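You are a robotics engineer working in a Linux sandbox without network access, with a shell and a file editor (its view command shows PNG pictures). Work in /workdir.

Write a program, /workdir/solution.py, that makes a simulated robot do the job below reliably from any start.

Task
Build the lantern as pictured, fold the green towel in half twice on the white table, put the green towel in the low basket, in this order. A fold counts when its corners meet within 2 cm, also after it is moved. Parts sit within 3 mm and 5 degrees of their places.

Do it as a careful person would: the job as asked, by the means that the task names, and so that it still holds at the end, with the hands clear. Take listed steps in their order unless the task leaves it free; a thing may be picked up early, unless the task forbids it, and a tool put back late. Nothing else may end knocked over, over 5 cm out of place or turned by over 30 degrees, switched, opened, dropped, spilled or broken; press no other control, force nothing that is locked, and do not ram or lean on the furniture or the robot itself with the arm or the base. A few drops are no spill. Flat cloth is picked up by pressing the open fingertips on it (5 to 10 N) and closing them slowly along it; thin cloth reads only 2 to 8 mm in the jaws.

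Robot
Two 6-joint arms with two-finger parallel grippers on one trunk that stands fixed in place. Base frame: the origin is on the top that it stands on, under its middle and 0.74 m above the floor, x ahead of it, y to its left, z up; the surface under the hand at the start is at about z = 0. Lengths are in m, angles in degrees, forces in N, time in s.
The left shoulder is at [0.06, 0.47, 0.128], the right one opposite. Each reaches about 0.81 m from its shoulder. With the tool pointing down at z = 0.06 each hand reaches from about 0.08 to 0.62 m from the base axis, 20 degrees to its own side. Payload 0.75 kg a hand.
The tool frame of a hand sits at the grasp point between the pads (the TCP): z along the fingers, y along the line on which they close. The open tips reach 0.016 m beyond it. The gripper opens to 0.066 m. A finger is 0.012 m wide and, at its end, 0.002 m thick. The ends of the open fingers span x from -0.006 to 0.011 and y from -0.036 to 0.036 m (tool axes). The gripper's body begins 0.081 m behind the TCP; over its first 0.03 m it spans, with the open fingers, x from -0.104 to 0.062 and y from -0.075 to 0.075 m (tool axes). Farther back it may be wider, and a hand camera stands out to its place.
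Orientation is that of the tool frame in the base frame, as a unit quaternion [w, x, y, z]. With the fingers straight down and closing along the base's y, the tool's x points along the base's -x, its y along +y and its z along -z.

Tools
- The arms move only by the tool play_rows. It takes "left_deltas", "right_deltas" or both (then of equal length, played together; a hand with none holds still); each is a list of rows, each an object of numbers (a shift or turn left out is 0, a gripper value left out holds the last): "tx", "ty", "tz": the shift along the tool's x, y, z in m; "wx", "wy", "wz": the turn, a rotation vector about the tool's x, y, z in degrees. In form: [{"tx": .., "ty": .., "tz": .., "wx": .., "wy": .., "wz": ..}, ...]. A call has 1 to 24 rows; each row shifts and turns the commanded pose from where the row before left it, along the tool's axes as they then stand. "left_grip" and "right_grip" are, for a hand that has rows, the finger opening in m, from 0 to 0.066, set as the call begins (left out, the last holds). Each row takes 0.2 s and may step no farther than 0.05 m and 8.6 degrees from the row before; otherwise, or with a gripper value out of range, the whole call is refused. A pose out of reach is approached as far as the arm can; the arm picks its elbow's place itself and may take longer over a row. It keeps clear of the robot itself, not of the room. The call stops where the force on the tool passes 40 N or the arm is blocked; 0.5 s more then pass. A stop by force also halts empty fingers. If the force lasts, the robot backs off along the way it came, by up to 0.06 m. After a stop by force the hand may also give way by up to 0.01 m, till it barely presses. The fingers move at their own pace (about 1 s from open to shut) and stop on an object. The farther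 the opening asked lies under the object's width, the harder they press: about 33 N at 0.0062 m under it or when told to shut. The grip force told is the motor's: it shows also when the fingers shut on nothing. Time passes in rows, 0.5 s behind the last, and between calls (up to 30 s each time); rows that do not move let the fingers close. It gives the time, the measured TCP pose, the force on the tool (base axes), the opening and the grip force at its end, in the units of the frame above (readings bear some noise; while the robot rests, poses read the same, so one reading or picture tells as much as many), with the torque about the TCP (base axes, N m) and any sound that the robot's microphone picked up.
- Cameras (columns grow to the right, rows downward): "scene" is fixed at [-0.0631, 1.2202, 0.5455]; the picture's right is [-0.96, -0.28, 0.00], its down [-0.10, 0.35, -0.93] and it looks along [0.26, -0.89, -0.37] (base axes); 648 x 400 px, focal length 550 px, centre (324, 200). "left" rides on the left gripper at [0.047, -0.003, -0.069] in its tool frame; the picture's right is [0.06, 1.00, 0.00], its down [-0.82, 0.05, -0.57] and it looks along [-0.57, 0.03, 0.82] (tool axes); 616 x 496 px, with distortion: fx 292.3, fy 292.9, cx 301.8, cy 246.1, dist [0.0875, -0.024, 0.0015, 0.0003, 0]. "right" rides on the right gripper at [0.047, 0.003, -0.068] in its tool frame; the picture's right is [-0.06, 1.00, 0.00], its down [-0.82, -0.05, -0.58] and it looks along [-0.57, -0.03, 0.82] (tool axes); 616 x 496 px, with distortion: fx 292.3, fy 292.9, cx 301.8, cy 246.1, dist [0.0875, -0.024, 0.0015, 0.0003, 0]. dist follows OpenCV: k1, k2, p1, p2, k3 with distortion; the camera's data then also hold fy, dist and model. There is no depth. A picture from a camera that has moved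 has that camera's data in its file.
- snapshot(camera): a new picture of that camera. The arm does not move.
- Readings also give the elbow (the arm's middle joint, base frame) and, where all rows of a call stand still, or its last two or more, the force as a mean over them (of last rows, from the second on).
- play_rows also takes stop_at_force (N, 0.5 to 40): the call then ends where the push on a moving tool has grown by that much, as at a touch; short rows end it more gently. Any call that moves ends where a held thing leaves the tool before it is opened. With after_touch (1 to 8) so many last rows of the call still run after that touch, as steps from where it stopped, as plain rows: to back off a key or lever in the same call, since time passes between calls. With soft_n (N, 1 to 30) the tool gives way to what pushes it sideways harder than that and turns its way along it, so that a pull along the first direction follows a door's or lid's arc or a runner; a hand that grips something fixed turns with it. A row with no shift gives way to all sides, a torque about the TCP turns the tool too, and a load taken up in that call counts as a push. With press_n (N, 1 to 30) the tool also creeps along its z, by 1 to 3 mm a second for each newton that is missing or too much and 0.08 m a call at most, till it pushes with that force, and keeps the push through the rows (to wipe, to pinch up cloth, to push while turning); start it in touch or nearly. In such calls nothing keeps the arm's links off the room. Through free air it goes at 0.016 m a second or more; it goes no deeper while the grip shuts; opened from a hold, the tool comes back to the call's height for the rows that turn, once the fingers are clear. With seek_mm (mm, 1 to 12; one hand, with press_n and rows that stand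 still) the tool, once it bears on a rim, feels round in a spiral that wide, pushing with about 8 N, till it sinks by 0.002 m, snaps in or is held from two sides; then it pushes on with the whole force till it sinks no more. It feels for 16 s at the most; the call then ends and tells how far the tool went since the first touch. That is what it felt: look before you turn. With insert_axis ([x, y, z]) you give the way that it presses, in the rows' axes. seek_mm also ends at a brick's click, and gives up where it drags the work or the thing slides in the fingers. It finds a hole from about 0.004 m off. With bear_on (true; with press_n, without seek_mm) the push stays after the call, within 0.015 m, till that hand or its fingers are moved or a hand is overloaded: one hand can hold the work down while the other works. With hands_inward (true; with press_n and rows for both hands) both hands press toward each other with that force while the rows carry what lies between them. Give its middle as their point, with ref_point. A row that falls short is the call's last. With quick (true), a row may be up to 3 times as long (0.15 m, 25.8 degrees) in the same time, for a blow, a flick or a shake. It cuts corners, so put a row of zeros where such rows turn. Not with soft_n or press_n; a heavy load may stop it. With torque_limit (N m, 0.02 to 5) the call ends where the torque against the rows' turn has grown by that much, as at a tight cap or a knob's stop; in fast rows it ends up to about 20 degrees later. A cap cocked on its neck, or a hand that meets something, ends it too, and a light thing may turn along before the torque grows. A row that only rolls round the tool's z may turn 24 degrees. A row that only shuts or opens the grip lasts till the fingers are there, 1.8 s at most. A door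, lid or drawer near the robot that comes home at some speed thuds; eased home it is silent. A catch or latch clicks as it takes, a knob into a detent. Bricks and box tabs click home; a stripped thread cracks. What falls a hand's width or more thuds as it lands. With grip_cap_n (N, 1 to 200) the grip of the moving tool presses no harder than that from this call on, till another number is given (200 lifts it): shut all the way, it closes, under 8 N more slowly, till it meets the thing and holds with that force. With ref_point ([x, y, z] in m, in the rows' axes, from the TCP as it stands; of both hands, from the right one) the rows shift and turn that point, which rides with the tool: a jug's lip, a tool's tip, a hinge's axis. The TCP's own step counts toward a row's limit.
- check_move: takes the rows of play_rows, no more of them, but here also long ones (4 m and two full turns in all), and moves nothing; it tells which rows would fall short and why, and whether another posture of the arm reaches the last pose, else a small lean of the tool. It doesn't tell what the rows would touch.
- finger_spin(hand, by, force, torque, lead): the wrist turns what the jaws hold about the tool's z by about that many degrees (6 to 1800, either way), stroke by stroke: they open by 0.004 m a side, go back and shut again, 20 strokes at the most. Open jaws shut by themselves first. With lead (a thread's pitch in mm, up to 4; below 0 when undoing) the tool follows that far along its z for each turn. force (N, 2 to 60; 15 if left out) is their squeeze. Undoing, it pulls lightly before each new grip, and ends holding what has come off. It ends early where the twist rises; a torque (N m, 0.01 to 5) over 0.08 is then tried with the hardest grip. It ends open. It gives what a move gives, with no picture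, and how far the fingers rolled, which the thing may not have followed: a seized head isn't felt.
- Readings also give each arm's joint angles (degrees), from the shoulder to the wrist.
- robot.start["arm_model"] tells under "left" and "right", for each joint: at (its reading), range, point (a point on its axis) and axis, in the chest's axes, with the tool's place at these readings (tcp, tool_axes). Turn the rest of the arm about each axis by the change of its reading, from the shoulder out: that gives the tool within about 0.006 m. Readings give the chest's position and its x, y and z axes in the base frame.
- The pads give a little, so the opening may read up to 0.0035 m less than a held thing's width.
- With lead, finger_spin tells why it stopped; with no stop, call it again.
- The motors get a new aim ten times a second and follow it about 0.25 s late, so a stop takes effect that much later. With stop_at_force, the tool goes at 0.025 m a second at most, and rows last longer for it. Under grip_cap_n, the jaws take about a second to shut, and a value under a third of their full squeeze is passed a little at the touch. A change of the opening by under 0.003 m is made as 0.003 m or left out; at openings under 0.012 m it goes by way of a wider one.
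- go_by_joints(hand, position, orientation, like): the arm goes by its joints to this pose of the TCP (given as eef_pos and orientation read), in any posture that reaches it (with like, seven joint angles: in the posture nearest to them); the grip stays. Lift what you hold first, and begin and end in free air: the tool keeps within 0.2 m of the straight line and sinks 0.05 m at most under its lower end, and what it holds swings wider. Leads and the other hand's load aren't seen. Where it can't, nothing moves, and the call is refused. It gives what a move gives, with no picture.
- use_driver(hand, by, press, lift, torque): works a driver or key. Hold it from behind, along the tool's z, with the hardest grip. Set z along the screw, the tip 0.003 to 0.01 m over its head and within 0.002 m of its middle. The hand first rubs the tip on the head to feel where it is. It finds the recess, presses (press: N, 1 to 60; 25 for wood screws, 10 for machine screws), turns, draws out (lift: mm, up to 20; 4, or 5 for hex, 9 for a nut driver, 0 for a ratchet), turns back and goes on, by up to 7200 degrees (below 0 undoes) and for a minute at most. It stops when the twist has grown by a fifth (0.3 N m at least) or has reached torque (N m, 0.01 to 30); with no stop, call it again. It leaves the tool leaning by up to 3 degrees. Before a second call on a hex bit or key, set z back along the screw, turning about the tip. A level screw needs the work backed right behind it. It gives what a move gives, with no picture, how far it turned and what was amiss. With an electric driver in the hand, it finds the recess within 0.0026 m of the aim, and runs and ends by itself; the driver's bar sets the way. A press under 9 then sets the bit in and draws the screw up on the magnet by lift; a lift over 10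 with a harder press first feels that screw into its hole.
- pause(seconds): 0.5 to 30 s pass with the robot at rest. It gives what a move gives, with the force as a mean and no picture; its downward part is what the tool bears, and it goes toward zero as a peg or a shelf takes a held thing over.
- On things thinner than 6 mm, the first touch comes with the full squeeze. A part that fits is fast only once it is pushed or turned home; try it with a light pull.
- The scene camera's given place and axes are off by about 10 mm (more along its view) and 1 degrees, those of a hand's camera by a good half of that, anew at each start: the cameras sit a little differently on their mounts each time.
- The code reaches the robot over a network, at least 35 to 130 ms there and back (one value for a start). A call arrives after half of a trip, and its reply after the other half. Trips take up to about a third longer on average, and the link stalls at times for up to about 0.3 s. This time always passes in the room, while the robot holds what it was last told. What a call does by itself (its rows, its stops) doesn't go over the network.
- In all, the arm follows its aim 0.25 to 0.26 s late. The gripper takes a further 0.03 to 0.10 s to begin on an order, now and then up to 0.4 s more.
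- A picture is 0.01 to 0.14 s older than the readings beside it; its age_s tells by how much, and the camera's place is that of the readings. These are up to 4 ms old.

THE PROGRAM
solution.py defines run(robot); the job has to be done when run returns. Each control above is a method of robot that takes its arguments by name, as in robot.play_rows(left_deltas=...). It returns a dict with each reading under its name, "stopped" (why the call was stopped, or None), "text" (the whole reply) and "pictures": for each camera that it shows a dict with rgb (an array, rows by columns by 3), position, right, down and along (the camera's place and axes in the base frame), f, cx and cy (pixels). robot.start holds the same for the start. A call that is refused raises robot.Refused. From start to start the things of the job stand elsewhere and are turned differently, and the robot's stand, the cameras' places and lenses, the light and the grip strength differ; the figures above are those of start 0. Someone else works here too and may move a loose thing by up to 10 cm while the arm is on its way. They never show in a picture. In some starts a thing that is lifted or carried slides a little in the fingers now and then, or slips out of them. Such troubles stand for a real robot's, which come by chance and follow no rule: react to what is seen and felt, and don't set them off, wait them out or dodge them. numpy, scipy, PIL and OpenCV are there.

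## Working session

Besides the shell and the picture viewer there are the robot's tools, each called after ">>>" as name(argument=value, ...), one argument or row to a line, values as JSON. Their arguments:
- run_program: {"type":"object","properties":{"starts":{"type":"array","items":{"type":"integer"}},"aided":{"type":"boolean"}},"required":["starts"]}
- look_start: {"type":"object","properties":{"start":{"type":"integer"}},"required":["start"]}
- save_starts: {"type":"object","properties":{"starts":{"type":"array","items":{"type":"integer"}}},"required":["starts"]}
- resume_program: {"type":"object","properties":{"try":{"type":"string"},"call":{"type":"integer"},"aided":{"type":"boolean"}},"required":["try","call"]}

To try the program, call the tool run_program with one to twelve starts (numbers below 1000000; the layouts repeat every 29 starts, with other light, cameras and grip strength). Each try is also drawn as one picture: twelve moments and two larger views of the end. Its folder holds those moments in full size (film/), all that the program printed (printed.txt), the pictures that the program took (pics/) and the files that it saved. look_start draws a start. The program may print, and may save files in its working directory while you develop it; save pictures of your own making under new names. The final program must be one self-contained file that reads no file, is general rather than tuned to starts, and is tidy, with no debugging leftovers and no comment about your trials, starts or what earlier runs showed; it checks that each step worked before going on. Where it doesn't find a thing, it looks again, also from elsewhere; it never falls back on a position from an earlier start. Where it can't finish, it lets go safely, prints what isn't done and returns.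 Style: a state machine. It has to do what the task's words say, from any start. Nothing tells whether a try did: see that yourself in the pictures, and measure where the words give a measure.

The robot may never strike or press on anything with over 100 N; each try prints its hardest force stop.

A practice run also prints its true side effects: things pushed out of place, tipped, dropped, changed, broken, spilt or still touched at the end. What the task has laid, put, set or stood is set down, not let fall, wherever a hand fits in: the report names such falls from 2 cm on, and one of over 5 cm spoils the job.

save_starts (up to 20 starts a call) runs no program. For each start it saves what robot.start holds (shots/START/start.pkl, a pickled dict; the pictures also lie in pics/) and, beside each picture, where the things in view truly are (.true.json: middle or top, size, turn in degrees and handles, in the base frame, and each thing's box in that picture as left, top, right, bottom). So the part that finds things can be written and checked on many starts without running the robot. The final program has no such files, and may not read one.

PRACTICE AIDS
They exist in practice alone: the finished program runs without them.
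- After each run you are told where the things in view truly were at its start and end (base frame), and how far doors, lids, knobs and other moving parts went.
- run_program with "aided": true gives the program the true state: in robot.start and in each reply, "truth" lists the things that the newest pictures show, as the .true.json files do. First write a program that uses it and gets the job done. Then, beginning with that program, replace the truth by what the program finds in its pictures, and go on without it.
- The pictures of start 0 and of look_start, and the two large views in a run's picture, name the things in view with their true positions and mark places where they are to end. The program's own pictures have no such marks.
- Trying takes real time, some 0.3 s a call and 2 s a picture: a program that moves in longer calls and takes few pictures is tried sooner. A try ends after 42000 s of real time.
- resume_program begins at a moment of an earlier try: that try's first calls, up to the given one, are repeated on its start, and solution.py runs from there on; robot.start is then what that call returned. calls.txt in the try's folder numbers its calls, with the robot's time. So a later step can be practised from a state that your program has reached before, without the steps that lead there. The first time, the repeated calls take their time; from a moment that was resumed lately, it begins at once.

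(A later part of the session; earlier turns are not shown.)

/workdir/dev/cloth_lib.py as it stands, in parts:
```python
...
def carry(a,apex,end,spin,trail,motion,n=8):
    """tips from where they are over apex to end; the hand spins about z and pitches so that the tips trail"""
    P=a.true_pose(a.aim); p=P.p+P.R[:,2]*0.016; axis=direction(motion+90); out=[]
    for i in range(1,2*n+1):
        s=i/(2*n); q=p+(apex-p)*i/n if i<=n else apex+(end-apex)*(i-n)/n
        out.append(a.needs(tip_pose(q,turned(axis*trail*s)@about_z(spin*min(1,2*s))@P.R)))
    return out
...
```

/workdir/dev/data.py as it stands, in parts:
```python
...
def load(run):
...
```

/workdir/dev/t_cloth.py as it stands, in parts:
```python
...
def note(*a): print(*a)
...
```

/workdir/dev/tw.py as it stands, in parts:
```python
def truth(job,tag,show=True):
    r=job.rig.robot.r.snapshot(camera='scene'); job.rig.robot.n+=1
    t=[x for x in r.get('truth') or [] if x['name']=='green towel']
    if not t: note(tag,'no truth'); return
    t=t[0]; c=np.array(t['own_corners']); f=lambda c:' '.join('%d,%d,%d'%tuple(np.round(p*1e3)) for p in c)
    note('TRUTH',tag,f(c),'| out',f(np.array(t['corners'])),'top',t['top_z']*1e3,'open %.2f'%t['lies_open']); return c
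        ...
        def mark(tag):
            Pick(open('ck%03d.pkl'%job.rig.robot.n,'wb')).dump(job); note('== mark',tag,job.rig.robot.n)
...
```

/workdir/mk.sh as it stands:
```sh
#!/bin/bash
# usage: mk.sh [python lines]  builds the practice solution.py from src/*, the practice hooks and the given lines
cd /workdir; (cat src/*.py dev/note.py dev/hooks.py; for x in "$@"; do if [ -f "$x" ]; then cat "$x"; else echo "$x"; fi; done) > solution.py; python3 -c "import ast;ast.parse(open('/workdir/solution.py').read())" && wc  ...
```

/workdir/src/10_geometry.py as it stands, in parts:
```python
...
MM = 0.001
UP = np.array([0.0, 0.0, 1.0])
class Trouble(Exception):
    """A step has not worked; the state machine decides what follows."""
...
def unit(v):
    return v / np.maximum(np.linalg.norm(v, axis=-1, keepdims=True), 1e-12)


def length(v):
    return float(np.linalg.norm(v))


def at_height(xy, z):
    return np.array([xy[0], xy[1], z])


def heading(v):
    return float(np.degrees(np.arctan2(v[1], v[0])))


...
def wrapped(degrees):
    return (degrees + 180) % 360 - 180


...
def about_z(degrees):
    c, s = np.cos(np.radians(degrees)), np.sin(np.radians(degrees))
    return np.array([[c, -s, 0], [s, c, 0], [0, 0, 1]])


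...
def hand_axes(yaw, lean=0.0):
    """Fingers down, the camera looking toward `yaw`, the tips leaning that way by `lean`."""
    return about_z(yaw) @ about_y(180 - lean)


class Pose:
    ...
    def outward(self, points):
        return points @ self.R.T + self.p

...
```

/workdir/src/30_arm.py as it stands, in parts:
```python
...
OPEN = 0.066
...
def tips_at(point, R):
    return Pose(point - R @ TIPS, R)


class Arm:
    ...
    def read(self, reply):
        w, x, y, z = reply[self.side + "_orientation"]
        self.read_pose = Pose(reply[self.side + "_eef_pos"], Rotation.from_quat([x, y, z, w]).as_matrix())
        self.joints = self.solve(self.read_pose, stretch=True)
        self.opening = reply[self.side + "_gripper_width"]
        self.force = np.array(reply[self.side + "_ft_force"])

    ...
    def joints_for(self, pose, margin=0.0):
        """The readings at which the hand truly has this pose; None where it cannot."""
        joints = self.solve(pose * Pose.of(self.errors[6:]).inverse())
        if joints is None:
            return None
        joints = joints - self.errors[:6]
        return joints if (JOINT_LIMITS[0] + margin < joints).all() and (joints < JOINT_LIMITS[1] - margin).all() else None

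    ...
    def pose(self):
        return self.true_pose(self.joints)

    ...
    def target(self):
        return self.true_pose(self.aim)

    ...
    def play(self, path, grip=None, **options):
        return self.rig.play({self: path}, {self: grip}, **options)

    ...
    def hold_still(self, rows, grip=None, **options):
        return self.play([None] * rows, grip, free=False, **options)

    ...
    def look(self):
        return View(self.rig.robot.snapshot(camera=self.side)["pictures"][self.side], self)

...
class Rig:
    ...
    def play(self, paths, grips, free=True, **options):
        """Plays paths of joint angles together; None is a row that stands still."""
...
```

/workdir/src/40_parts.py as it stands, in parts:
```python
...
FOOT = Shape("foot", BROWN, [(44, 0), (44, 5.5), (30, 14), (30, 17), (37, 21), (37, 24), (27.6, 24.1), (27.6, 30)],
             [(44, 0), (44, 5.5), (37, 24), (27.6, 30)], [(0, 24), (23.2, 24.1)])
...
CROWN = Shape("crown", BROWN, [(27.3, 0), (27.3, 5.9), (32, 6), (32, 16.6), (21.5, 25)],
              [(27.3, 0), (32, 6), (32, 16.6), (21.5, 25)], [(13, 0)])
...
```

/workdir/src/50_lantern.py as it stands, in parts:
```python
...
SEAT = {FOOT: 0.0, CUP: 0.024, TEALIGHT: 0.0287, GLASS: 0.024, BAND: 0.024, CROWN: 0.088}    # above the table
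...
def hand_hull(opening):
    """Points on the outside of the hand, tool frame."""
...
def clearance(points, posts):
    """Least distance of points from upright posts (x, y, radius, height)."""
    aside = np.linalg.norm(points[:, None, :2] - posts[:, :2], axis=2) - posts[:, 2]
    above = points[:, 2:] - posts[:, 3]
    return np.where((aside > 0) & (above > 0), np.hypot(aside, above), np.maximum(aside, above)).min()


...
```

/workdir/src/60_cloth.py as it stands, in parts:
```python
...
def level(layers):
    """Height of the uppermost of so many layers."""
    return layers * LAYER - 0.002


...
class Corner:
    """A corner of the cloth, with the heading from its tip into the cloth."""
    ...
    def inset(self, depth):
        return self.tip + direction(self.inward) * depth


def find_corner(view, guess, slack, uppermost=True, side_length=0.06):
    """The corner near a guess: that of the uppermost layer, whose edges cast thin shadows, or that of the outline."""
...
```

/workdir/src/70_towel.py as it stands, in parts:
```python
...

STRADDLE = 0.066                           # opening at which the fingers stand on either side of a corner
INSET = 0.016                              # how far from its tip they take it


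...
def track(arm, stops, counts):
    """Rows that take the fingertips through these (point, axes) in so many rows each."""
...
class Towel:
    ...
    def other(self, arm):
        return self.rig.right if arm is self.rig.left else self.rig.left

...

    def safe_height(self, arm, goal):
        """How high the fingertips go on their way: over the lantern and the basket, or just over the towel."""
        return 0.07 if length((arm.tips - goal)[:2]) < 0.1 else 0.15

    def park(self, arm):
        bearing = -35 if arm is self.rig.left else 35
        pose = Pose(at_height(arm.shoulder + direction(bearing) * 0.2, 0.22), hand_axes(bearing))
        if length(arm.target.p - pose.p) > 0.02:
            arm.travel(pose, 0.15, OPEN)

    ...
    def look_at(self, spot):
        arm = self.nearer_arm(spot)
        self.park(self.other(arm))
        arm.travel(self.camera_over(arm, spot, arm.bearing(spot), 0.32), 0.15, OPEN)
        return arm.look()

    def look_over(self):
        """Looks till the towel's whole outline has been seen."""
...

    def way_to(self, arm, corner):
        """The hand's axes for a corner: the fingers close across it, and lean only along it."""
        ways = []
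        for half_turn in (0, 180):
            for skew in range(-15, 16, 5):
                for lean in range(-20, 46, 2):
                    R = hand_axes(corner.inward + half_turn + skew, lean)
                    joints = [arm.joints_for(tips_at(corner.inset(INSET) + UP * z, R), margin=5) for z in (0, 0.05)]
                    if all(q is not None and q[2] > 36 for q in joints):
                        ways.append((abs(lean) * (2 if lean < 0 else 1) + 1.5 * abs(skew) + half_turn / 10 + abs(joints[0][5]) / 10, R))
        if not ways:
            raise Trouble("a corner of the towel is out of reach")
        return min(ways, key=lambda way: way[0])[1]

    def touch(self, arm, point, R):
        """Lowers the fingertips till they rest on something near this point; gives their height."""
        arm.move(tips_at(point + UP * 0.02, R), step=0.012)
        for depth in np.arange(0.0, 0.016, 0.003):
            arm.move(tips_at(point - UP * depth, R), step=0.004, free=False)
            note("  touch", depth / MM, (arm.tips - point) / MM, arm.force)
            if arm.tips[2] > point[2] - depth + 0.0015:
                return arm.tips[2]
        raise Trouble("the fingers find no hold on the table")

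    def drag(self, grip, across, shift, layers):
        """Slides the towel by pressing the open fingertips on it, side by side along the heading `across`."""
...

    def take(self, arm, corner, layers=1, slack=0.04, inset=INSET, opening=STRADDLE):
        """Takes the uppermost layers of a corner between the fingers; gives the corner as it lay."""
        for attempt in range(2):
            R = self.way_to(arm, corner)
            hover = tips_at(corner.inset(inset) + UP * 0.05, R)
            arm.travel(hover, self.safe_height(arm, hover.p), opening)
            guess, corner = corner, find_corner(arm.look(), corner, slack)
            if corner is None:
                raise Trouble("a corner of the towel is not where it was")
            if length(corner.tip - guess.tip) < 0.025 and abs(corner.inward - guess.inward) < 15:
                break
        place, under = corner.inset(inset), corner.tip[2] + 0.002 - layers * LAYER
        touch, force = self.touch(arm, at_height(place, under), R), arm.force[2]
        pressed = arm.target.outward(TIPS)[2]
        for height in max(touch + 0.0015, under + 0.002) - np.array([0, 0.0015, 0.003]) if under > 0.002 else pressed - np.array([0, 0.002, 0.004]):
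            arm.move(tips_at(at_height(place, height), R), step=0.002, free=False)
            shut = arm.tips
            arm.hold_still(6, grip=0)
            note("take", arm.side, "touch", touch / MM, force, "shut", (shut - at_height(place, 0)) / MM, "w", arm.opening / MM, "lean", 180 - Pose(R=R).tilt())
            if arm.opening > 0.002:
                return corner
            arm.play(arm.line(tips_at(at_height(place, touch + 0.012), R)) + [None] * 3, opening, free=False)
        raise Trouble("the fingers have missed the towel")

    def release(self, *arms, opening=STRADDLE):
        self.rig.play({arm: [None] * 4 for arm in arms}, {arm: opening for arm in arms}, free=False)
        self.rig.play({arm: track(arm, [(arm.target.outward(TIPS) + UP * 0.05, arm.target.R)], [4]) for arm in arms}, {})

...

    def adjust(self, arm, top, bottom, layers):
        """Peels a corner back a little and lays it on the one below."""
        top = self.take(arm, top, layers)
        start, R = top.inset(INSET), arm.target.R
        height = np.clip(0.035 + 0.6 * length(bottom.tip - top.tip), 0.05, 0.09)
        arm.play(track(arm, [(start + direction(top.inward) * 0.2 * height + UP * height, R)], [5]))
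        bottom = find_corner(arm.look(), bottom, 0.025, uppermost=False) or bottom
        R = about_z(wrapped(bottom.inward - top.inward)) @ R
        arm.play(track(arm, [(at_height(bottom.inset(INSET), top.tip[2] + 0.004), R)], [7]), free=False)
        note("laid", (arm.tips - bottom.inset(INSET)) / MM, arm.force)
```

```bash
cd /workdir && cat dev/hooks.py dev/note.py dev/n.sh dev/all.sh dev/vc.py dev/mosaic.py dev/v.py dev/e7.py; ls runs | tail -30; ls runs/039_start107 | head -30; cat runs/039_start107/printed.txt | tail -40
```

```text
import io
class Counted:
    def __init__(s,r,n): s.r=r; s.n=n; s.start=r.start; s.Refused=r.Refused
    def __getattr__(s,k):
        f=getattr(s.r,k)
        def g(**kw):
            s.n+=1; out=f(**kw)
            if out.get('stopped'): note('STOPPED',s.n,out['stopped'])
            return out
        return g
class Pick(pickle.Pickler):
    def persistent_id(s,o):
        if isinstance(o,Counted): return ('robot',)
        if isinstance(o,Shape): return ('shape',o.name)
        if isinstance(o,View): return ('none',)
        if isinstance(o,type) and globals().get(o.__name__) is o: return ('class',o.__name__)
class Unpick(pickle.Unpickler):
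    def persistent_load(s,p):
        return {'robot':lambda:s.robot,'shape':lambda:globals()[p[1].upper()],'none':lambda:None,'class':lambda:globals()[p[1]]}[p[0]]()
RESUME=None; UNTIL=None; PATCH=lambda job:None
def run(robot):
    if RESUME:
        import glob
        u=Unpick(open(glob.glob('/workdir/runs/%s*/ck%03d.pkl'%RESUME)[0],'rb')); u.robot=robot=Counted(robot,RESUME[1]); job=u.load()
    else:
        robot=Counted(robot,0); job=Job(robot)
    PATCH(job); t0=time.time()
    while job.state and job.state!=UNTIL:
        Pick(open('ck%03d.pkl'%robot.n,'wb')).dump(job); note('==',job.state,'call',robot.n,'real',int(time.time()-t0))
        job.step()
    Pick(open('ck%03d.pkl'%robot.n,'wb')).dump(job); note('== end',job.state,'call',robot.n,'real',int(time.time()-t0))

import time, pickle, os
np.set_printoptions(precision=1,suppress=True,linewidth=200)
START=int(os.getcwd().split('start')[-1]) if 'start' in os.getcwd() else -1
LOG=[]
def note(*a):
    print(*['[%.2f %.2f]'%(x.match,x.extent) if isinstance(x,Sighting) else '%.1f'%x if isinstance(x,float) else x for x in a],file=open('notes.txt','a'))
_look=Arm.look
def look(self):
    r=self.rig.robot.snapshot(camera=self.side); p=r['pictures'][self.side]
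    LOG.append(dict(side=self.side,pic=p,joints=self.joints,opening=self.opening,errors=self.errors.copy(),mount=(self.mount.p,self.mount.R),truth=r.get('truth')))
    pickle.dump(LOG[-1],open('v%03d.pkl'%(len(LOG)-1),'wb')); note('#',len(LOG)-1)
    return View(p,self)
Arm.look=look
#!/bin/bash
cat /workdir/runs/$1*/notes.txt | awk '/^#/{printf "#%s ",$2;next}{print}' | sed 's/  */ /g; s/\[ /[/g; s/ \]/]/g' | cut -c1-170
#!/bin/bash
# notes and all views of a run
cd /workdir; dev/n.sh $1; n=$(ls runs/$1*/v[0-9]*.pkl | wc -l); python3 dev/v.py $1 ${2:-4} ${3:-0.6} $(seq ${4:-0} $((n-1))); date
import sys; sys.path.insert(0,'/workdir/dev')
from v import *
# crop round the fingertips
tiles([(lambda im:(cv2.putText(im,i,(4,16),0,0.55,(0,255,255),1),im)[1])(cv2.resize(cv2.rotate(rgb8(loadv(sys.argv[1],int(i)),1.3),cv2.ROTATE_180)[250:490,140:480],None,fx=1.1,fy=1.1)) for i in sys.argv[3:]],int(sys.argv[2]))
import sys; sys.path.insert(0,'/workdir/dev')
from t_chart import *
def mosaic(run,ids,ch,z=0.005):
    tot=0; W=0
    for i in ids:
        v=loadv(run,i); im,ok=v.from_above(ch,z); w=ok*(v.camera.p[2]/np.sum((ch.points()-v.camera.p)**2,axis=2))**6
        tot=tot+im*w[...,None]; W=W+w
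    o=topdown((np.clip(1.2*tot/(W[...,None]+1e-9),0,1)**(1/2.2)*255).astype(np.uint8)[...,::-1]); cv2.putText(o,str(ids),(4,16),0,0.55,(0,0,255),1); return o
if __name__=='__main__':
    y=float(sys.argv[2]); half=float(sys.argv[3]); ch=Chart((0.1,y-half),(0.6,y+half),0.0012)
    tiles([mosaic(sys.argv[1],[int(i) for i in g.split(',')],ch) for g in sys.argv[4:]],min(3,len(sys.argv)-4))
import sys; sys.path.insert(0,'/workdir/dev')
from lib import *
def loadv(run,i,rig=None):
    run=glob.glob(f'/workdir/runs/{run}*')[0]; d=pickle.load(open(f'{run}/v{i:03d}.pkl','rb'))
    rig=rig or Rig(FakeRobot(int(run.split('start')[1]))); a=getattr(rig,d['side'])
    a.errors=d['errors']; a.mount=Pose(*d['mount']); a.joints=d['joints']; a.opening=d['opening']
    v=View(d['pic'],a); v.truth=d.get('truth'); return v
def whole(v,label='',k=0.75):
    im=cv2.resize(cv2.rotate(rgb8(v),cv2.ROTATE_180),None,fx=k,fy=k,interpolation=cv2.INTER_AREA); cv2.putText(im,str(label),(4,16),0,0.55,(0,255,255),1); return im
if __name__=='__main__':
    tiles([whole(loadv(sys.argv[1],int(i)),i,float(sys.argv[3])) for i in sys.argv[4:]],int(sys.argv[2]))
RESUME=('036_start107',200)
@experiment
def PATCH(job,T,L,R,mark):
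    k=job.f1; k.tip=np.array([0.378,-0.132,0.008]); k.inward=-25; T.park(R)
    spot=k.tip+UP*0.02; Rl=hand_axes(-65,55); L.travel(Pose(spot-Rl@np.array([0.04,0,0.10]),Rl),0.15,OPEN); L.look()
    T.way_to=lambda arm,c: hand_axes(c.inward,0)
    try:
      for inset,h in ((0.008,0.03),(0.012,0.03),(0.016,0.035),(0.008,0.012),(0.024,0.04)):
        k=T.take(R,k,inset=inset); L.look(); note('inset',inset*1e3,'h',h*1e3,'hand',R.tips*1e3)
        p=k.inset(inset); R.play(track(R,[(k.inset(inset+0.02)+UP*0.06,R.target.R),(at_height(k.inset(inset*1.5+0.1*h),0.008+h),R.target.R)],[4,4])); L.look(); truth(job,'held'); note('hand',R.tips*1e3,R.opening*1e3)
        T.release(R,opening=0.04); L.look(); truth(job,'released')
    finally: del T.way_to
028_start103
029_start101
029_start102
029_start104
029_start105
029_start106
029_start107
030_start101
031_start101
031_start104
031_start105
031_start106
031_start107
031_start108
031_start109
031_start110
032_start111
032_start112
032_start113
032_start135
033_start107
034_start107
035_start107
036_start107
037_start107
038_start107
039_start107
040_start107
041_start107
042_start107
calls.txt
ck215.pkl
ck226.pkl
ck234.pkl
film
film.png
notes.txt
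pics
printed.txt
solution.py
v000.pkl
v001.pkl
v002.pkl
v003.pkl
v004.pkl
v005.pkl
v006.pkl
v007.pkl
v008.pkl
```

View /workdir/start0/pics/000_scene.png

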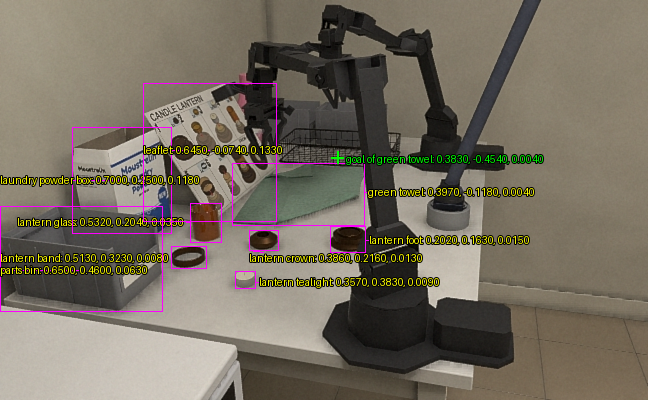

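```bash
cd /workdir && dev/n.sh 039; dev/n.sh 042; python3 - <<'E'
import json,glob
t=json.load(open(sorted(glob.glob('shots/0/pics/*scene.true.json')+glob.glob('shots/0/*scene.true.json'))[0]))
for x in (t if isinstance(t,list) else t.get('things',t)):
    if 'towel' in x['name'] or 'basket' in x['name']: print(x)
E
```

```text
#0 corner [378.3 -132.2] 21.2 -71.8 0.81 0.87
 touch 0.0 [-0.2 -1.3 1.8] [-2.9 7.8 5.8]
take left touch 6.8 5.8 shut [-0.2 -2.2 10.] w 3.6 lean 38.0
#1 corner [238.4 -260.9] 459.5 369.5 0.59 0.75
 touch 0.0 [3.5 3.7 5.1] [0.2 1.1 8.6]
take right touch 5.1 8.6 shut [3.3 3.7 4.7] w 3.6 lean 0.0
TRUTH taken 230,-257,2 371,-126,9 468,225,3 175,184,3 | out 175,184,3 230,-257,2 426,-198,3 468,225,3 top 19.0 open 0.92
== mark taken 215
TRUTH f12 203,-46,189 485,-1,198 468,225,3 175,184,4 | out 175,184,4 203,-46,189 505,-28,22 468,225,3 top 199.0 open 0.59
[492.8 -16.7 189.] [229.3 -47.5 191.3] 2.6 3.3 [-10. 9.7 -5.1] [-1.6 -6.8 -2.5]
#2 #3 TRUTH f21 191,86,38 469,164,29 467,225,3 175,184,5 | out 175,184,5 211,-46,23 506,-19,3 467,225,3 top 49.0 open 0.56
[473. 153.7 18.5] [219.3 85.3 42.2] 2.6 3.3 [-0.5 -1.5 1.6] [-3. -13.1 -0.9]
#4 #5 TRUTH released 208,158,11 466,175,9 468,224,3 175,184,5 | out 175,184,5 212,-50,21 506,-19,3 468,224,3 top 34.0 open 0.57
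== mark fold1 226
#6 #7 #8 spread 775.4 [210.1 -68.3] [520.3 -29.9] [477.8 220.4] [185.6 181.8]
== mark spread 234
== end None call 234 real 0
#0 #1 corner [376. -134.] 20 -70 0.81 0.81
 touch 0.0 [0.3 -0.9 -0.6] [0. 0.7 2.8]
 touch 3.0 [0.2 -1.1 -2.] [0.5 1.2 7.]
 touch 6.0 [0.4 -0.9 -2.5] [-1.8 -3.6 9.8]
take right touch 2.5 9.8 shut [0.8 -0.9 5.2] w 3.3 lean 0.0
#2 inset 8.0 h 30.0 hand [385.3 -136.7 8.9]
#3 TRUTH held 233,-259,3 377,-132,40 470,223,3 179,191,6 | out 179,191,6 233,-259,3 427,-198,3 470,223,3 top 44.0 open 0.93
hand [389.5 -140.1 38.] 3.3
#4 TRUTH released 233,-259,3 369,-125,9 470,223,3 179,191,6 | out 179,191,6 233,-259,3 402,-231,15 470,223,3 top 21.0 open 0.94
#5 corner [378. -132.] 17.0 -70.0 0.79 0.84
 touch 0.0 [0.7 -0.1 0.7] [0.3 0.9 2.1]
 touch 3.0 [1. 0.3 -2.2] [-1.7 -2.1 4.9]
 touch 6.0 [1.8 1.2 -2.5] [0.3 -1.1 7.]
take right touch 2.5 7.0 shut [1.2 0.5 5.3] w 3.6 lean 0.0
#6 inset 12.0 h 30.0 hand [391.4 -135.5 10.4]
#7 TRUTH held 233,-259,3 383,-133,37 470,223,3 179,191,6 | out 179,191,6 233,-259,3 403,-230,16 470,223,3 top 51.0 open 0.93
hand [397.1 -141.9 37.8] 3.6
#8 TRUTH released 233,-259,3 381,-123,9 470,223,3 179,191,6 | out 179,191,6 233,-259,3 421,-210,14 470,223,3 top 25.0 open 0.94
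#9 corner [388. -130.] 12.5 -74.5 0.80 0.86
 touch 0.0 [0.9 0.1 0.4] [1.1 0.1 2.5]
 touch 3.0 [1.2 0.4 -1.9] [0.7 0.9 4.6]
 touch 6.0 [1.6 0.6 -2.5] [-0.7 -0.3 7.1]
take right touch 2.5 7.1 shut [1.9 -0.1 5.1] w 4.3 lean 0.0
#10 inset 16.0 h 35.0 hand [404.1 -138. 8.2]
#11 TRUTH held 233,-259,3 397,-134,45 470,223,3 179,191,6 | out 179,191,6 233,-259,3 436,-186,20 470,223,3 top 61.0 open 0.94
hand [411.3 -143.9 43.2] 4.3
#12 TRUTH released 233,-259,3 402,-120,8 470,223,3 179,191,6 | out 179,191,6 233,-259,3 464,-174,5 470,223,3 top 22.0 open 0.96
#13 corner [410. -127.] 2.0 -85.0 0.78 0.86
 touch 0.0 [0.4 -1.6 0.3] [1. 1.7 2.7]
 touch 3.0 [0.7 -1.6 -1.9] [-2.3 -1.1 4.6]
 touch 6.0 [1.1 -1. -2.6] [-1.3 -1.5 8.]
take right touch 2.4 8.0 shut [1.9 -0.5 7.] w 3.0 lean 0.0
#14 inset 8.0 h 12.0 hand [418.5 -132.5 9.]
#15 TRUTH held 233,-259,3 407,-125,20 470,223,3 179,191,6 | out 179,191,6 233,-259,3 465,-173,6 470,223,3 top 29.0 open 0.95
hand [419.4 -134.5 19.9] 3.0
#16 TRUTH released 233,-259,3 403,-122,10 470,223,3 179,191,6 | out 179,191,6 233,-259,3 465,-173,3 470,223,3 top 23.0 open 0.96
#17 corner [411. -130.] 3.5 -83.5 0.75 0.84
 touch 0.0 [0.6 0.8 0.1] [-0.2 0.5 2.3]
 touch 3.0 [0.5 0.7 -1.8] [0.1 0.6 3.7]
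 touch 6.0 [0.9 0.9 -2.5] [-0.6 -0.8 7.1]
take right touch 2.5 7.1 shut [0.6 0.3 5.4] w 4.0 lean 0.0
#18 inset 24.0 h 40.0 hand [430.4 -145. 8.5]
#19 TRUTH held 233,-259,3 419,-134,62 470,223,3 179,191,6 | out 179,191,6 233,-259,3 453,-176,41 470,223,3 top 74.0 open 0.93
hand [441.2 -155.5 49.] 4.0
#20 TRUTH released 233,-259,3 526,-225,8 470,223,3 179,191,6 | out 179,191,6 233,-259,3 526,-225,8 470,223,3 top 8.0 open 1.00
== end None call 283 real 0
{'name': 'green towel', 'centre': [0.397, -0.118, 0.004], 'corners': [[0.367, 0.076, 0.003], [0.274, -0.356, 0.003], [0.449, -0.33, 0.013], [0.504, 0.128, 0.003]], 'top_z': 0.018, 'own_corners': [[0.274, -0.356, 0.003], [0.409, -0.228, 0.008], [0.504, 0.128, 0.003], [0.426, -0.059, 0.008]], 'lies_open': 0.81, 'box': [232, 163, 364, 225]}
{'name': 'low basket', 'top': [0.383, -0.454, 0.004], 'size': [0.182, 0.362], 'yaw': -89.0}
```

```bash
cd /workdir && python3 - <<'E'
import re
s=open('src/70_towel.py').read()
s=s.replace('''STRADDLE = 0.066                           # opening at which the fingers stand on either side of a corner
INSET = 0.016                              # how far from its tip they take it
''','''INSET = 0.009                              # how far from its tip the fingers take a corner
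HELD = 0.013                               # how far the tip then stands out from between them
''')
s=s.replace('opening=STRADDLE','opening=OPEN')
s=s.replace('''    def safe_height(self''','''    def room(self, arm, pose):
        """How far the hand in this pose stays from the other hand, the lantern, the trunk and the back of the table."""
        points, others = pose.outward(hand_hull(OPEN)), self.other(arm).target.outward(hand_hull(0.0))
        posts = np.array([(*self.lantern[:2], FOOT.radius, SEAT[CROWN] + CROWN.height), (0, 0, 0.05, 0.5)])
        return min(np.linalg.norm(points[:, None] - others, axis=2).min() - 0.025, clearance(points, posts),
                   (0.545 + 0.3 * points[:, 2] - points[:, 0]).min())

    def safe_height(self''')
a=s.index('    def way_to'); b=s.index('    def touch')
s=s[:a]+'''    def way_to(self, arm, corner):
        """The hand's axes for a corner: the fingers close across it, and lean only along it."""
        ways = []
        for half_turn in (0, 180):
            for skew in range(-15, 16, 5):
                for lean in range(-21, 46, 3):
                    poses = [tips_at(corner.inset(INSET) + UP * z, hand_axes(corner.inward + half_turn + skew, lean)) for z in (0, 0.05)]
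                    joints = [arm.joints_for(pose, margin=5) for pose in poses]
                    if all(q is not None and q[2] > 36 for q in joints):
                        room = min(self.room(arm, poses[0]), self.room(arm, poses[1]), 0.02)
                        awkward = abs(lean) * (2 if lean < 0 else 1) + 1.5 * abs(skew) + half_turn / 10 + abs(joints[0][5]) / 10
                        ways += [(awkward - 2 * room / MM, poses[0].R, room, half_turn, skew, lean)] if room > 0 else []
        if not ways:
            raise Trouble("a corner of the towel is out of reach")
        note("way", arm.side, *min(ways, key=lambda way: way[0])[2:])
        return min(ways, key=lambda way: way[0])[1]

'''+s[b:]
a=s.index('    def adjust')
s=s[:a]+'''    def carry(self, stops, counts):
        """Moves both hands together; `stops` gives each its (point, axes) to pass through."""
        self.rig.play({arm: track(arm, stops[arm], counts) for arm in stops}, {}, free=False)
'''
s=s.replace('''            note("  touch", depth / MM, (arm.tips - point) / MM, arm.force)
''','')
open('src/70_towel.py','w').write(s)
E
cat > dev/e8.py <<'E'
RESUME=('039_start107',234)
def relay(job,T,L,R,tops,bottoms,bias,spread=0.0,apex=0.19,end=(0.0,0.02)):
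    for a in (L,R): tops[a]=T.take(a,tops[a])
    truth(job,'taken')
    v=unit(at_height(bottoms[L].tip-bottoms[R].tip,0)); u=np.cross(UP,v); out={L:v,R:-v}
    Rs={a:a.target.R for a in (L,R)}
    T.carry({a:[(tops[a].inset(HELD)-u*0.02+UP*0.05,Rs[a])] for a in (L,R)},[4])
    for a in (L,R):
        b=find_corner(a.look(),bottoms[a],0.025,uppermost=False); bottoms[a]=b or bottoms[a]
    v=unit(at_height(bottoms[L].tip-bottoms[R].tip,0)); u=np.cross(UP,v); out={L:v,R:-v}
    Rs={a:about_z(wrapped(heading(-u-out[a])-tops[a].inward))@Rs[a] for a in (L,R)}
    g={a:at_height(bottoms[a].tip,0)-(u+out[a])*HELD/2**.5 for a in (L,R)}
    T.carry({a:[(g[a]-u*(apex-bias+0.02)+UP*apex+out[a]*spread,Rs[a])] for a in (L,R)},[9]); truth(job,'apex'); note(L.tips*1e3,R.tips*1e3,L.force,R.force)
    T.carry({a:[(g[a]-u*(apex-bias)+UP*apex+out[a]*spread,Rs[a]),(g[a]-u*(0.04-min(bias,0.02))+UP*0.04+out[a]*spread,Rs[a]),(g[a]-u*end[0]+UP*end[1],Rs[a])] for a in (L,R)},[2,10,4]); truth(job,'down'); note((L.tips-g[L])*1e3,(R.tips-g[R])*1e3,L.force,R.force,L.opening*1e3,R.opening*1e3)
    T.release(L,R,opening=0.04); truth(job,'released')
    for a in (L,R):
        t=find_corner(a.look(),Corner(at_height(bottoms[a].tip,level(2)),bottoms[a].inward),0.04)
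        note('err',a.side,t and (t.tip-bottoms[a].tip)*1e3); tops[a]=t or Corner(at_height(bottoms[a].tip,level(2)),bottoms[a].inward)
@experiment
def PATCH(job,T,L,R,mark):
    c=job.c; u=unit(c[2].tip+c[3].tip-c[0].tip-c[1].tip); e=(c[2].tip+c[3].tip)/2
    T.drag((c[0].tip+c[1].tip)/2+u*0.045,heading(c[2].tip-c[3].tip),np.array([0,0.115-e[1],0]),2); truth(job,'dragged')
    T.spots=[np.array([0.38,0.02,0]),np.array([0.28,-0.01,0])]
    s=T.look_over(); c=s.corners
    def guess(crease,bottom):
        d=length(bottom.tip-crease.tip); return Corner(at_height(crease.tip+unit(bottom.tip-crease.tip)*(0.44-d),level(2)),bottom.inward)
    job.tops={L:guess(c[1],c[2]),R:guess(c[0],c[3])}; job.bottoms={L:c[2],R:c[3]}; T.park(R); mark('dragged')
    for bias in (0.005,0.025):
        relay(job,T,L,R,job.tops,job.bottoms,bias); mark('relaid')
E
./mk.sh dev/tw.py dev/e8.py
```

```text
1687 solution.py
```

>>> resume_program(
  try="039_start107",
  call=234,
  aided=true,
)

```text
start 107: the program ran to its end; ended at 436 s after 42 calls; force stops 0; side effects: fresh towel is still touched; picture: runs/043_start107/film.png
truly, at the start (base frame, m): lantern foot middle [0.299, 0.406, 0.015], turned 133.0 degrees; lantern cup middle [0.338, 0.16, 0.007], turned 165.0 degrees; lantern tealight middle [0.367, 0.3, 0.009], turned 78.0 degrees; lantern glass middle [0.567, 0.192, 0.035], turned 173.0 degrees; lantern band middle [0.455, 0.354, 0.008], turned 94.0 degrees; lantern crown middle [0.441, 0.171, 0.013], turned -93.0 degrees; green towel middle [0.384, -0.1, 0.004], its own corners [[0.233, -0.323, 0.003], [0.384, -0.21, 0.008], [0.521, 0.132, 0.003], [0.42, -0.044, 0.008]], 82% lying open; white table top [0.35, -0.1, 0.0], turned -90.0 degrees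; low basket top [0.397, -0.458, 0.004], turned -91.0 degrees; leaflet middle [0.645, -0.099, 0.133], turned -88.0 degrees; laundry powder box middle [0.7, 0.25, 0.118], turned -90.0 degrees; low basket middle [0.397, -0.458, 0.034], turned -91.0 degrees
truly, at the end (base frame, m): lantern foot middle [0.3, 0.405, 0.015], turned 133.0 degrees; lantern glass middle [0.3, 0.405, 0.059], turned -157.0 degrees; lantern band middle [0.3, 0.404, 0.032], turned 98.0 degrees; lantern crown middle [0.299, 0.405, 0.1], turned -61.0 degrees; green towel middle [0.289, -0.094, 0.063], its own corners [[0.219, -0.104, 0.204], [0.348, 0.038, 0.003], [0.225, 0.013, 0.003], [0.178, -0.104, 0.178]], 30% lying open; leaflet middle [0.645, -0.099, 0.133], turned -88.0 degrees; laundry powder box middle [0.7, 0.25, 0.118], turned -90.0 degrees; low basket middle [0.397, -0.458, 0.034], turned -91.0 degrees
```

```bash
cd /workdir && dev/all.sh 043 5 0.5
```

```text
dragged right 0 [1.1 2.1 3.8] [4.8 8. 2.4]
TRUTH dragged 211,74,11 467,92,9 469,142,3 178,101,6 | out 178,101,6 214,-134,21 508,-102,3 469,142,3 top 34.0 open 0.57
#0 #1 #2 spread 756.3 [220.1 -138.3] [526.3 -105.9] [479.9 138.3] [187.7 101.9]
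== mark dragged 252
way left 0.0 0 -15 -12
#3 corner [476.6 85.2] 282.5 198.5 0.89 0.61
take left touch 7.9 2.7 shut [-1.2 -0.7 11.] w 2.6 lean 12.0
way right 0.0 0 0 0
#4 corner [217.7 68.5] 360.0 267.0 0.62 0.79
way right 0.0 0 0 0
#5 corner [218.7 73.5] 343.5 265.5 0.68 0.72
take right touch 4.0 5.6 shut [-1.4 1.1 8.1] w 2.0 lean 0.0
take right touch 4.0 5.6 shut [-1.2 -0.4 5.4] w 7.3 lean 0.0
TRUTH taken 213,74,20 470,84,17 444,140,4 176,73,20 | out 176,73,20 211,-123,17 507,-99,3 444,140,4 top 31.0 open 0.51
#6 corner [455.9 138.3] 285.5 192.5 0.43 0.88
#7 corner [196.7 78.9] 342.0 252.0 0.11 0.14
STOPPED 276 stopped in row 9 (left hand): the held thing left the tool; the commanded pose is now the measured one
TROUBLE stopped in row 9 (left hand): the held thing left the tool
== end None call 276 real 0
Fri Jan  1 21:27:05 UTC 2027
```

```bash
cd /workdir && ls runs | tail -3 && dev/all.sh 043 4 0.6 | tail -3; tail -8 runs/043*/calls.txt | cut -c1-200
```

```text
041_start107
042_start107
043_start107
TROUBLE stopped in row 9 (left hand): the held thing left the tool
== end None call 276 real 0
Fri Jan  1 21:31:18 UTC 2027
269 422.7 s play_rows
270 424.4 s play_rows
271 431.0 s play_rows
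272 431.0 s snapshot
273 432.4 s play_rows
274 432.5 s snapshot
275 432.8 s snapshot
276 435.9 s play_rows
```

View /workdir/out/m.png

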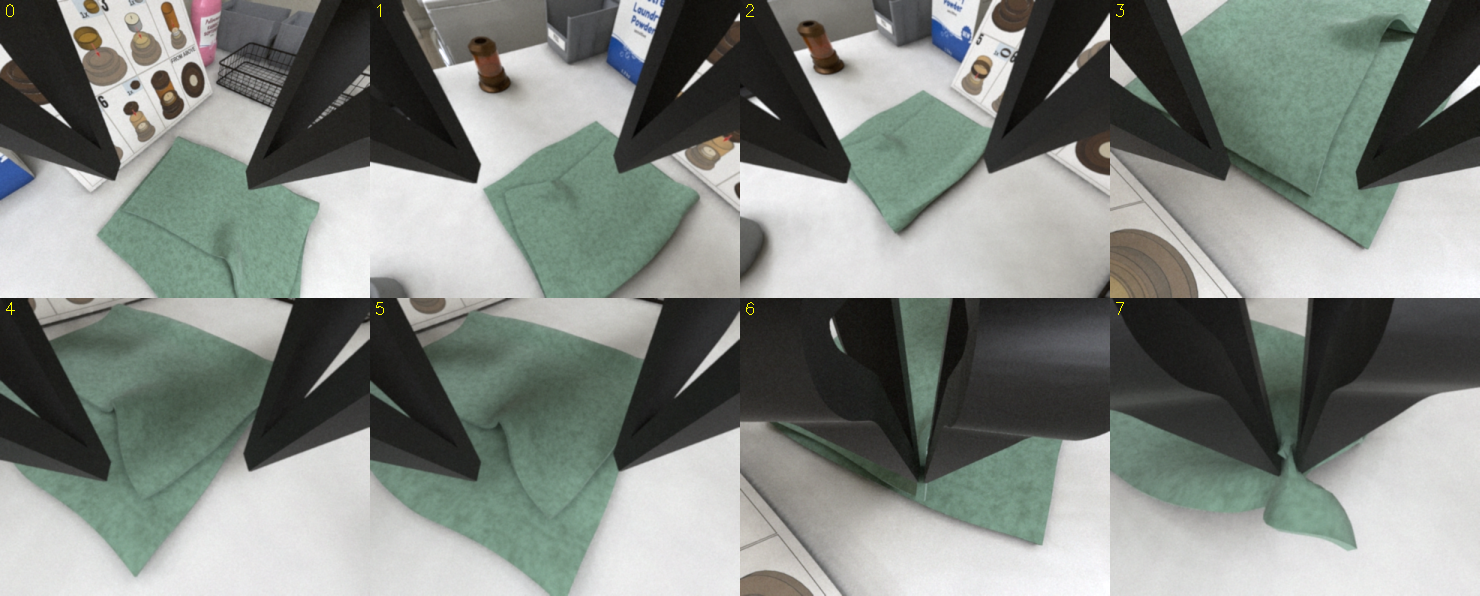

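```bash
cd /workdir && python3 - <<'E'
s=open('src/70_towel.py').read()
s=s.replace("            if arm.opening > 0.002:\n","            if arm.opening > 0.001:\n")
open('src/70_towel.py','w').write(s)
s=open('dev/e8.py').read()
a=s.index('@experiment')
open('dev/relay.py','w').write(s[s.index('def relay'):a])
open('dev/e9.py','w').write('''RESUME=('043_start107',252)
@experiment
def PATCH(job,T,L,R,mark):
    R.hold_still(6,grip=0); note('empty',R.opening*1e3)
    for bias in (0.005,0.025):
        relay(job,T,L,R,job.tops,job.bottoms,bias); mark('relaid')
''')
E
./mk.sh dev/tw.py dev/relay.py dev/e9.py
```

```text
1681 solution.py
```

>>> resume_program(
  try="043_start107",
  call=252,
  aided=true,
)

```text
start 107: the program ran to its end; ended at 479 s after 60 calls; force stops 0; side effects: none; picture: runs/044_start107/film.png
truly, at the start (base frame, m): lantern foot middle [0.299, 0.406, 0.015], turned 133.0 degrees; lantern cup middle [0.338, 0.16, 0.007], turned 165.0 degrees; lantern tealight middle [0.367, 0.3, 0.009], turned 78.0 degrees; lantern glass middle [0.567, 0.192, 0.035], turned 173.0 degrees; lantern band middle [0.455, 0.354, 0.008], turned 94.0 degrees; lantern crown middle [0.441, 0.171, 0.013], turned -93.0 degrees; green towel middle [0.384, -0.1, 0.004], its own corners [[0.233, -0.323, 0.003], [0.384, -0.21, 0.008], [0.521, 0.132, 0.003], [0.42, -0.044, 0.008]], 82% lying open; white table top [0.35, -0.1, 0.0], turned -90.0 degrees; low basket top [0.397, -0.458, 0.004], turned -91.0 degrees; leaflet middle [0.645, -0.099, 0.133], turned -88.0 degrees; laundry powder box middle [0.7, 0.25, 0.118], turned -90.0 degrees; low basket middle [0.397, -0.458, 0.034], turned -91.0 degrees
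truly, at the end (base frame, m): lantern foot middle [0.3, 0.405, 0.015], turned 133.0 degrees; lantern glass middle [0.3, 0.405, 0.059], turned -157.0 degrees; lantern band middle [0.3, 0.404, 0.032], turned 98.0 degrees; lantern crown middle [0.299, 0.405, 0.1], turned -61.0 degrees; green towel middle [0.341, 0.015, 0.006], its own corners [[0.187, 0.102, 0.016], [0.459, 0.147, 0.012], [0.468, 0.146, 0.003], [0.177, 0.103, 0.003]], 52% lying open; white table top [0.35, -0.1, 0.0], turned -90.0 degrees; low basket top [0.397, -0.458, 0.004], turned -91.0 degrees; laundry powder box middle [0.7, 0.25, 0.118], turned -90.0 degrees; leaflet middle [0.645, -0.099, 0.133], turned -88.0 degrees; parts bin middle [0.65, 0.46, 0.063], turned -90.0 degrees
```

```bash
cd /workdir && dev/all.sh 044 4 0.6
```

```text
empty 0.0
way left 0.0 0 -15 -12
#0 corner [475.6 85.2] 282.5 198.5 0.88 0.53
take left touch 7.8 3.5 shut [-0.4 -0.8 9.9] w 2.6 lean 12.0
way right 0.0 0 0 0
#1 corner [218.7 68.5] 360.0 267.0 0.61 0.78
way right 0.0 0 0 0
#2 corner [219.7 72.5] 343.5 265.5 0.66 0.73
take right touch 4.4 4.8 shut [-0.1 1.5 10.4] w 3.3 lean 0.0
TRUTH taken 212,74,22 471,84,15 467,141,4 179,102,7 | out 179,102,7 212,-126,23 509,-100,3 467,141,4 top 33.0 open 0.56
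#3 corner [477.9 137.3] 279.5 183.5 0.95 0.98
#4 corner [82.7 -3.1] 366.0 276.0 -0.00 0.00
TRUTH apex 212,-103,199 493,-69,192 467,142,4 178,100,7 | out 178,100,7 215,-145,28 508,-109,20 467,142,4 top 199.0 open 0.59
[492.3 -77.4 191.9] [224.7 -109.5 187.6] [-7.1 11.2 -3.6] [3.4 6.6 1.8]
TRUTH down 185,101,30 469,136,19 468,144,4 177,102,6 | out 177,102,6 212,-116,16 508,-76,3 468,144,4 top 30.0 open 0.52
[-0.6 0.1 19.9] [2.1 0.9 18.7] [8.1 -9.8 -1.6] [-3.7 -12.9 -1.6] 2.6 3.0
TRUTH released 187,105,19 465,142,9 468,144,3 177,102,3 | out 177,102,3 213,-118,15 508,-77,3 468,144,3 top 21.0 open 0.52
#5 corner [473.9 138.3] 276.5 201.5 0.90 0.73
err left [-4. 1. 5.]
#6 corner [200.7 98.9] 360.0 267.0 0.77 0.74
err right [13. -3. 5.]
== mark relaid 282
way left 0.0 0 0 0
#7 corner [472.9 137.3] 278.0 200.0 0.92 0.67
take left touch -0.6 10.4 shut [-2.1 -0.7 3.7] w 4.6 lean 0.0
way right 0.0 0 0 -6
#8 corner [197.7 102.9] 355.5 271.5 0.74 0.75
take right touch 1.0 7.0 shut [-0.4 1.2 6.3] w 3.3 lean 6.0
TRUTH taken 192,105,22 465,140,13 467,144,4 177,102,5 | out 177,102,5 213,-116,16 509,-69,10 467,144,4 top 26.0 open 0.51
#9 corner [477.9 140.3] 279.5 186.5 0.99 1.00
#10 corner [186.7 99.9] 369.0 276.0 0.99 1.00
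TRUTH apex 211,-86,200 488,-40,190 467,144,4 177,102,5 | out 177,102,5 215,-138,16 509,-74,7 467,144,4 top 201.0 open 0.56
[491.2 -53.8 189.] [222.8 -92.5 188.4] [-7.8 10.4 -2.6] [2.7 6.7 0.9]
TRUTH down 187,98,30 466,142,22 467,146,4 177,102,5 | out 177,102,5 215,-120,14 508,-65,17 467,146,4 top 32.0 open 0.52
[-1.4 -0.4 17.4] [2.9 0. 19.3] [9.8 -8.6 -1.3] [-3.5 -11.4 -0.5] 3.3 3.3
TRUTH released 187,102,16 459,147,12 468,146,3 177,103,3 | out 177,103,3 215,-120,13 509,-68,14 468,146,3 top 21.0 open 0.52
#11 corner [468.9 143.3] 275.0 206.0 0.85 0.63
err left [-9. 3. 5.]
#12 corner [200.7 96.9] 364.5 268.5 0.73 0.72
err right [14. -3. 5.]
== mark relaid 312
== end None call 312 real 0
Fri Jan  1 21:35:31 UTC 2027
```

View /workdir/out/m.png

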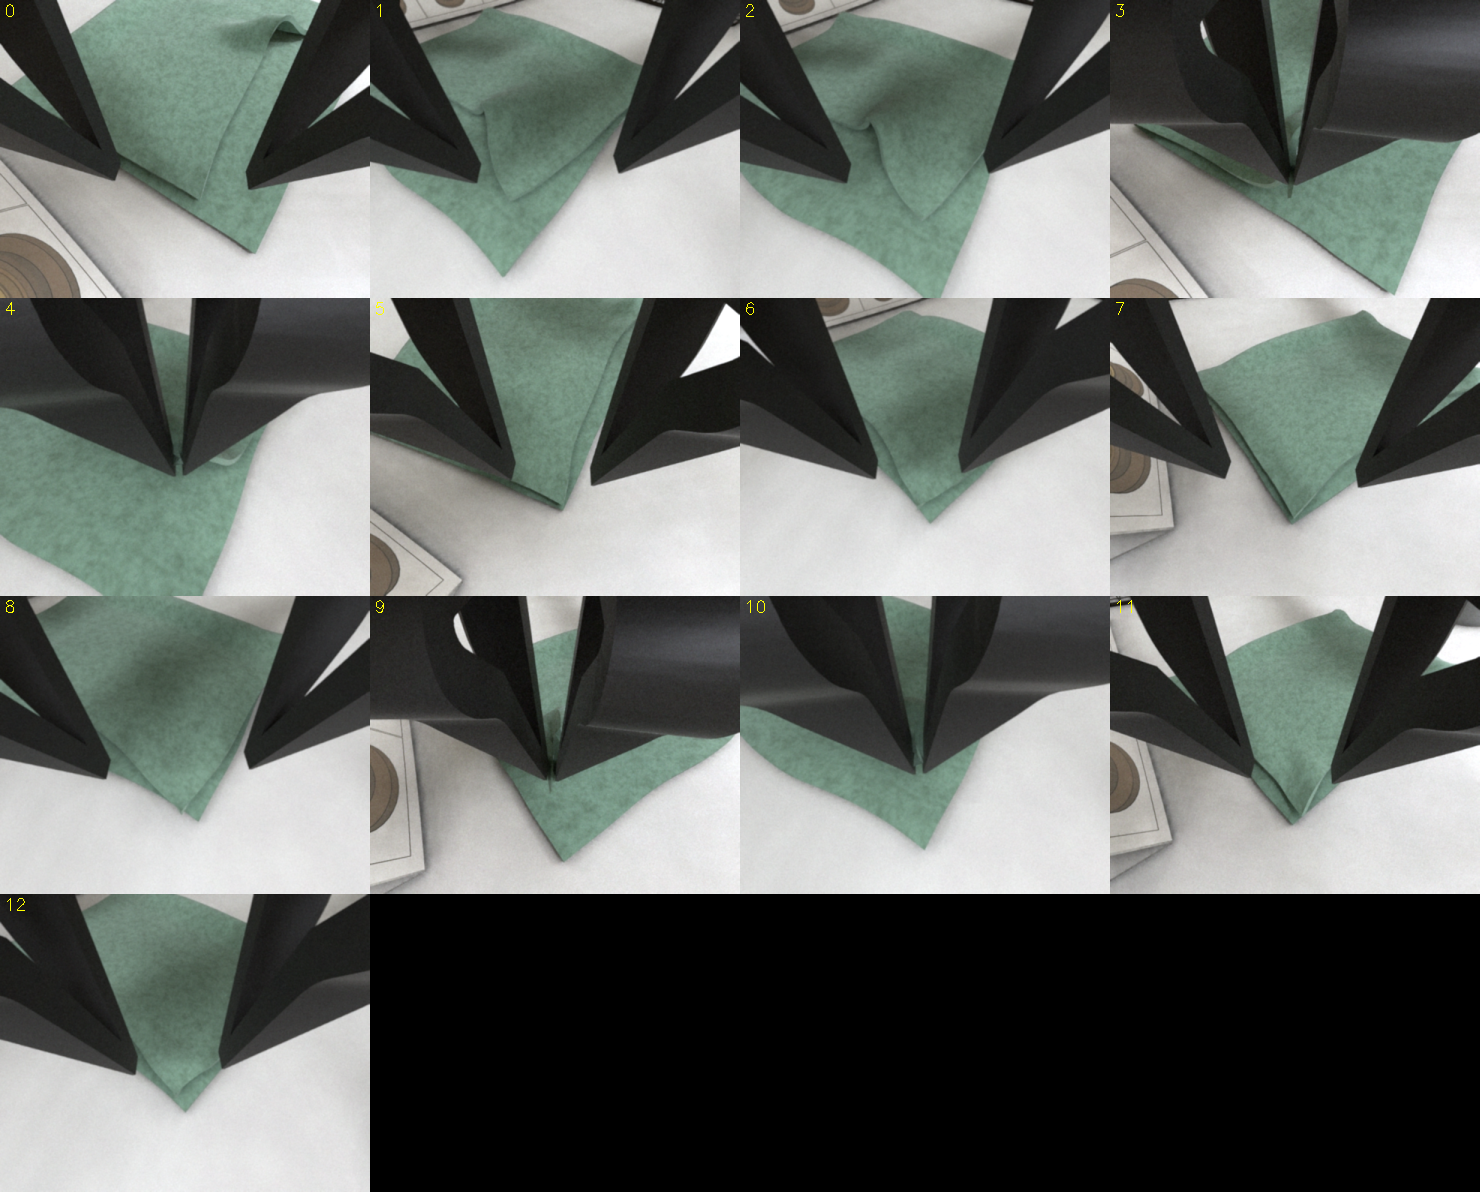

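```bash
cd /workdir && sed -i 's/(g\[a\]-u\*end\[0\]+UP\*end\[1\],Rs\[a\])/(g[a]-u*end[0]+UP*end[1]+out[a]*spread,Rs[a])/' dev/relay.py && cat > dev/e9.py <<'E'
RESUME=('044_start107',282)
@experiment
def PATCH(job,T,L,R,mark):
    T.spots=[np.array([0.36,0.02,0])]
    for spread in (0.005,0.009):
        relay(job,T,L,R,job.tops,job.bottoms,0.012,spread); T.look_at(np.array([0.34,0.01,0])); mark('relaid')
E
./mk.sh dev/tw.py dev/relay.py dev/e9.py
```

```text
1681 solution.py
```

>>> resume_program(
  try="044_start107",
  call=282,
  aided=true,
)

```text
start 107: the program ran to its end; ended at 527 s after 67 calls; force stops 0; side effects: none; picture: runs/045_start107/film.png
truly, at the start (base frame, m): lantern foot middle [0.299, 0.406, 0.015], turned 133.0 degrees; lantern cup middle [0.338, 0.16, 0.007], turned 165.0 degrees; lantern tealight middle [0.367, 0.3, 0.009], turned 78.0 degrees; lantern glass middle [0.567, 0.192, 0.035], turned 173.0 degrees; lantern band middle [0.455, 0.354, 0.008], turned 94.0 degrees; lantern crown middle [0.441, 0.171, 0.013], turned -93.0 degrees; green towel middle [0.384, -0.1, 0.004], its own corners [[0.233, -0.323, 0.003], [0.384, -0.21, 0.008], [0.521, 0.132, 0.003], [0.42, -0.044, 0.008]], 82% lying open; white table top [0.35, -0.1, 0.0], turned -90.0 degrees; low basket top [0.397, -0.458, 0.004], turned -91.0 degrees; leaflet middle [0.645, -0.099, 0.133], turned -88.0 degrees; laundry powder box middle [0.7, 0.25, 0.118], turned -90.0 degrees; low basket middle [0.397, -0.458, 0.034], turned -91.0 degrees
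truly, at the end (base frame, m): lantern foot middle [0.3, 0.405, 0.015], turned 133.0 degrees; lantern glass middle [0.3, 0.405, 0.059], turned -157.0 degrees; lantern band middle [0.3, 0.404, 0.032], turned 98.0 degrees; lantern crown middle [0.299, 0.405, 0.1], turned -61.0 degrees; green towel middle [0.338, 0.019, 0.006], its own corners [[0.176, 0.102, 0.031], [0.456, 0.15, 0.009], [0.466, 0.152, 0.003], [0.175, 0.103, 0.003]], 52% lying open; white table top [0.35, -0.1, 0.0], turned -90.0 degrees; low basket top [0.397, -0.458, 0.004], turned -91.0 degrees; low basket middle [0.397, -0.458, 0.034], turned -91.0 degrees; parts bin middle [0.395, -0.66, 0.063], turned -90.0 degrees; leaflet middle [0.645, -0.099, 0.133], turned -88.0 degrees
```

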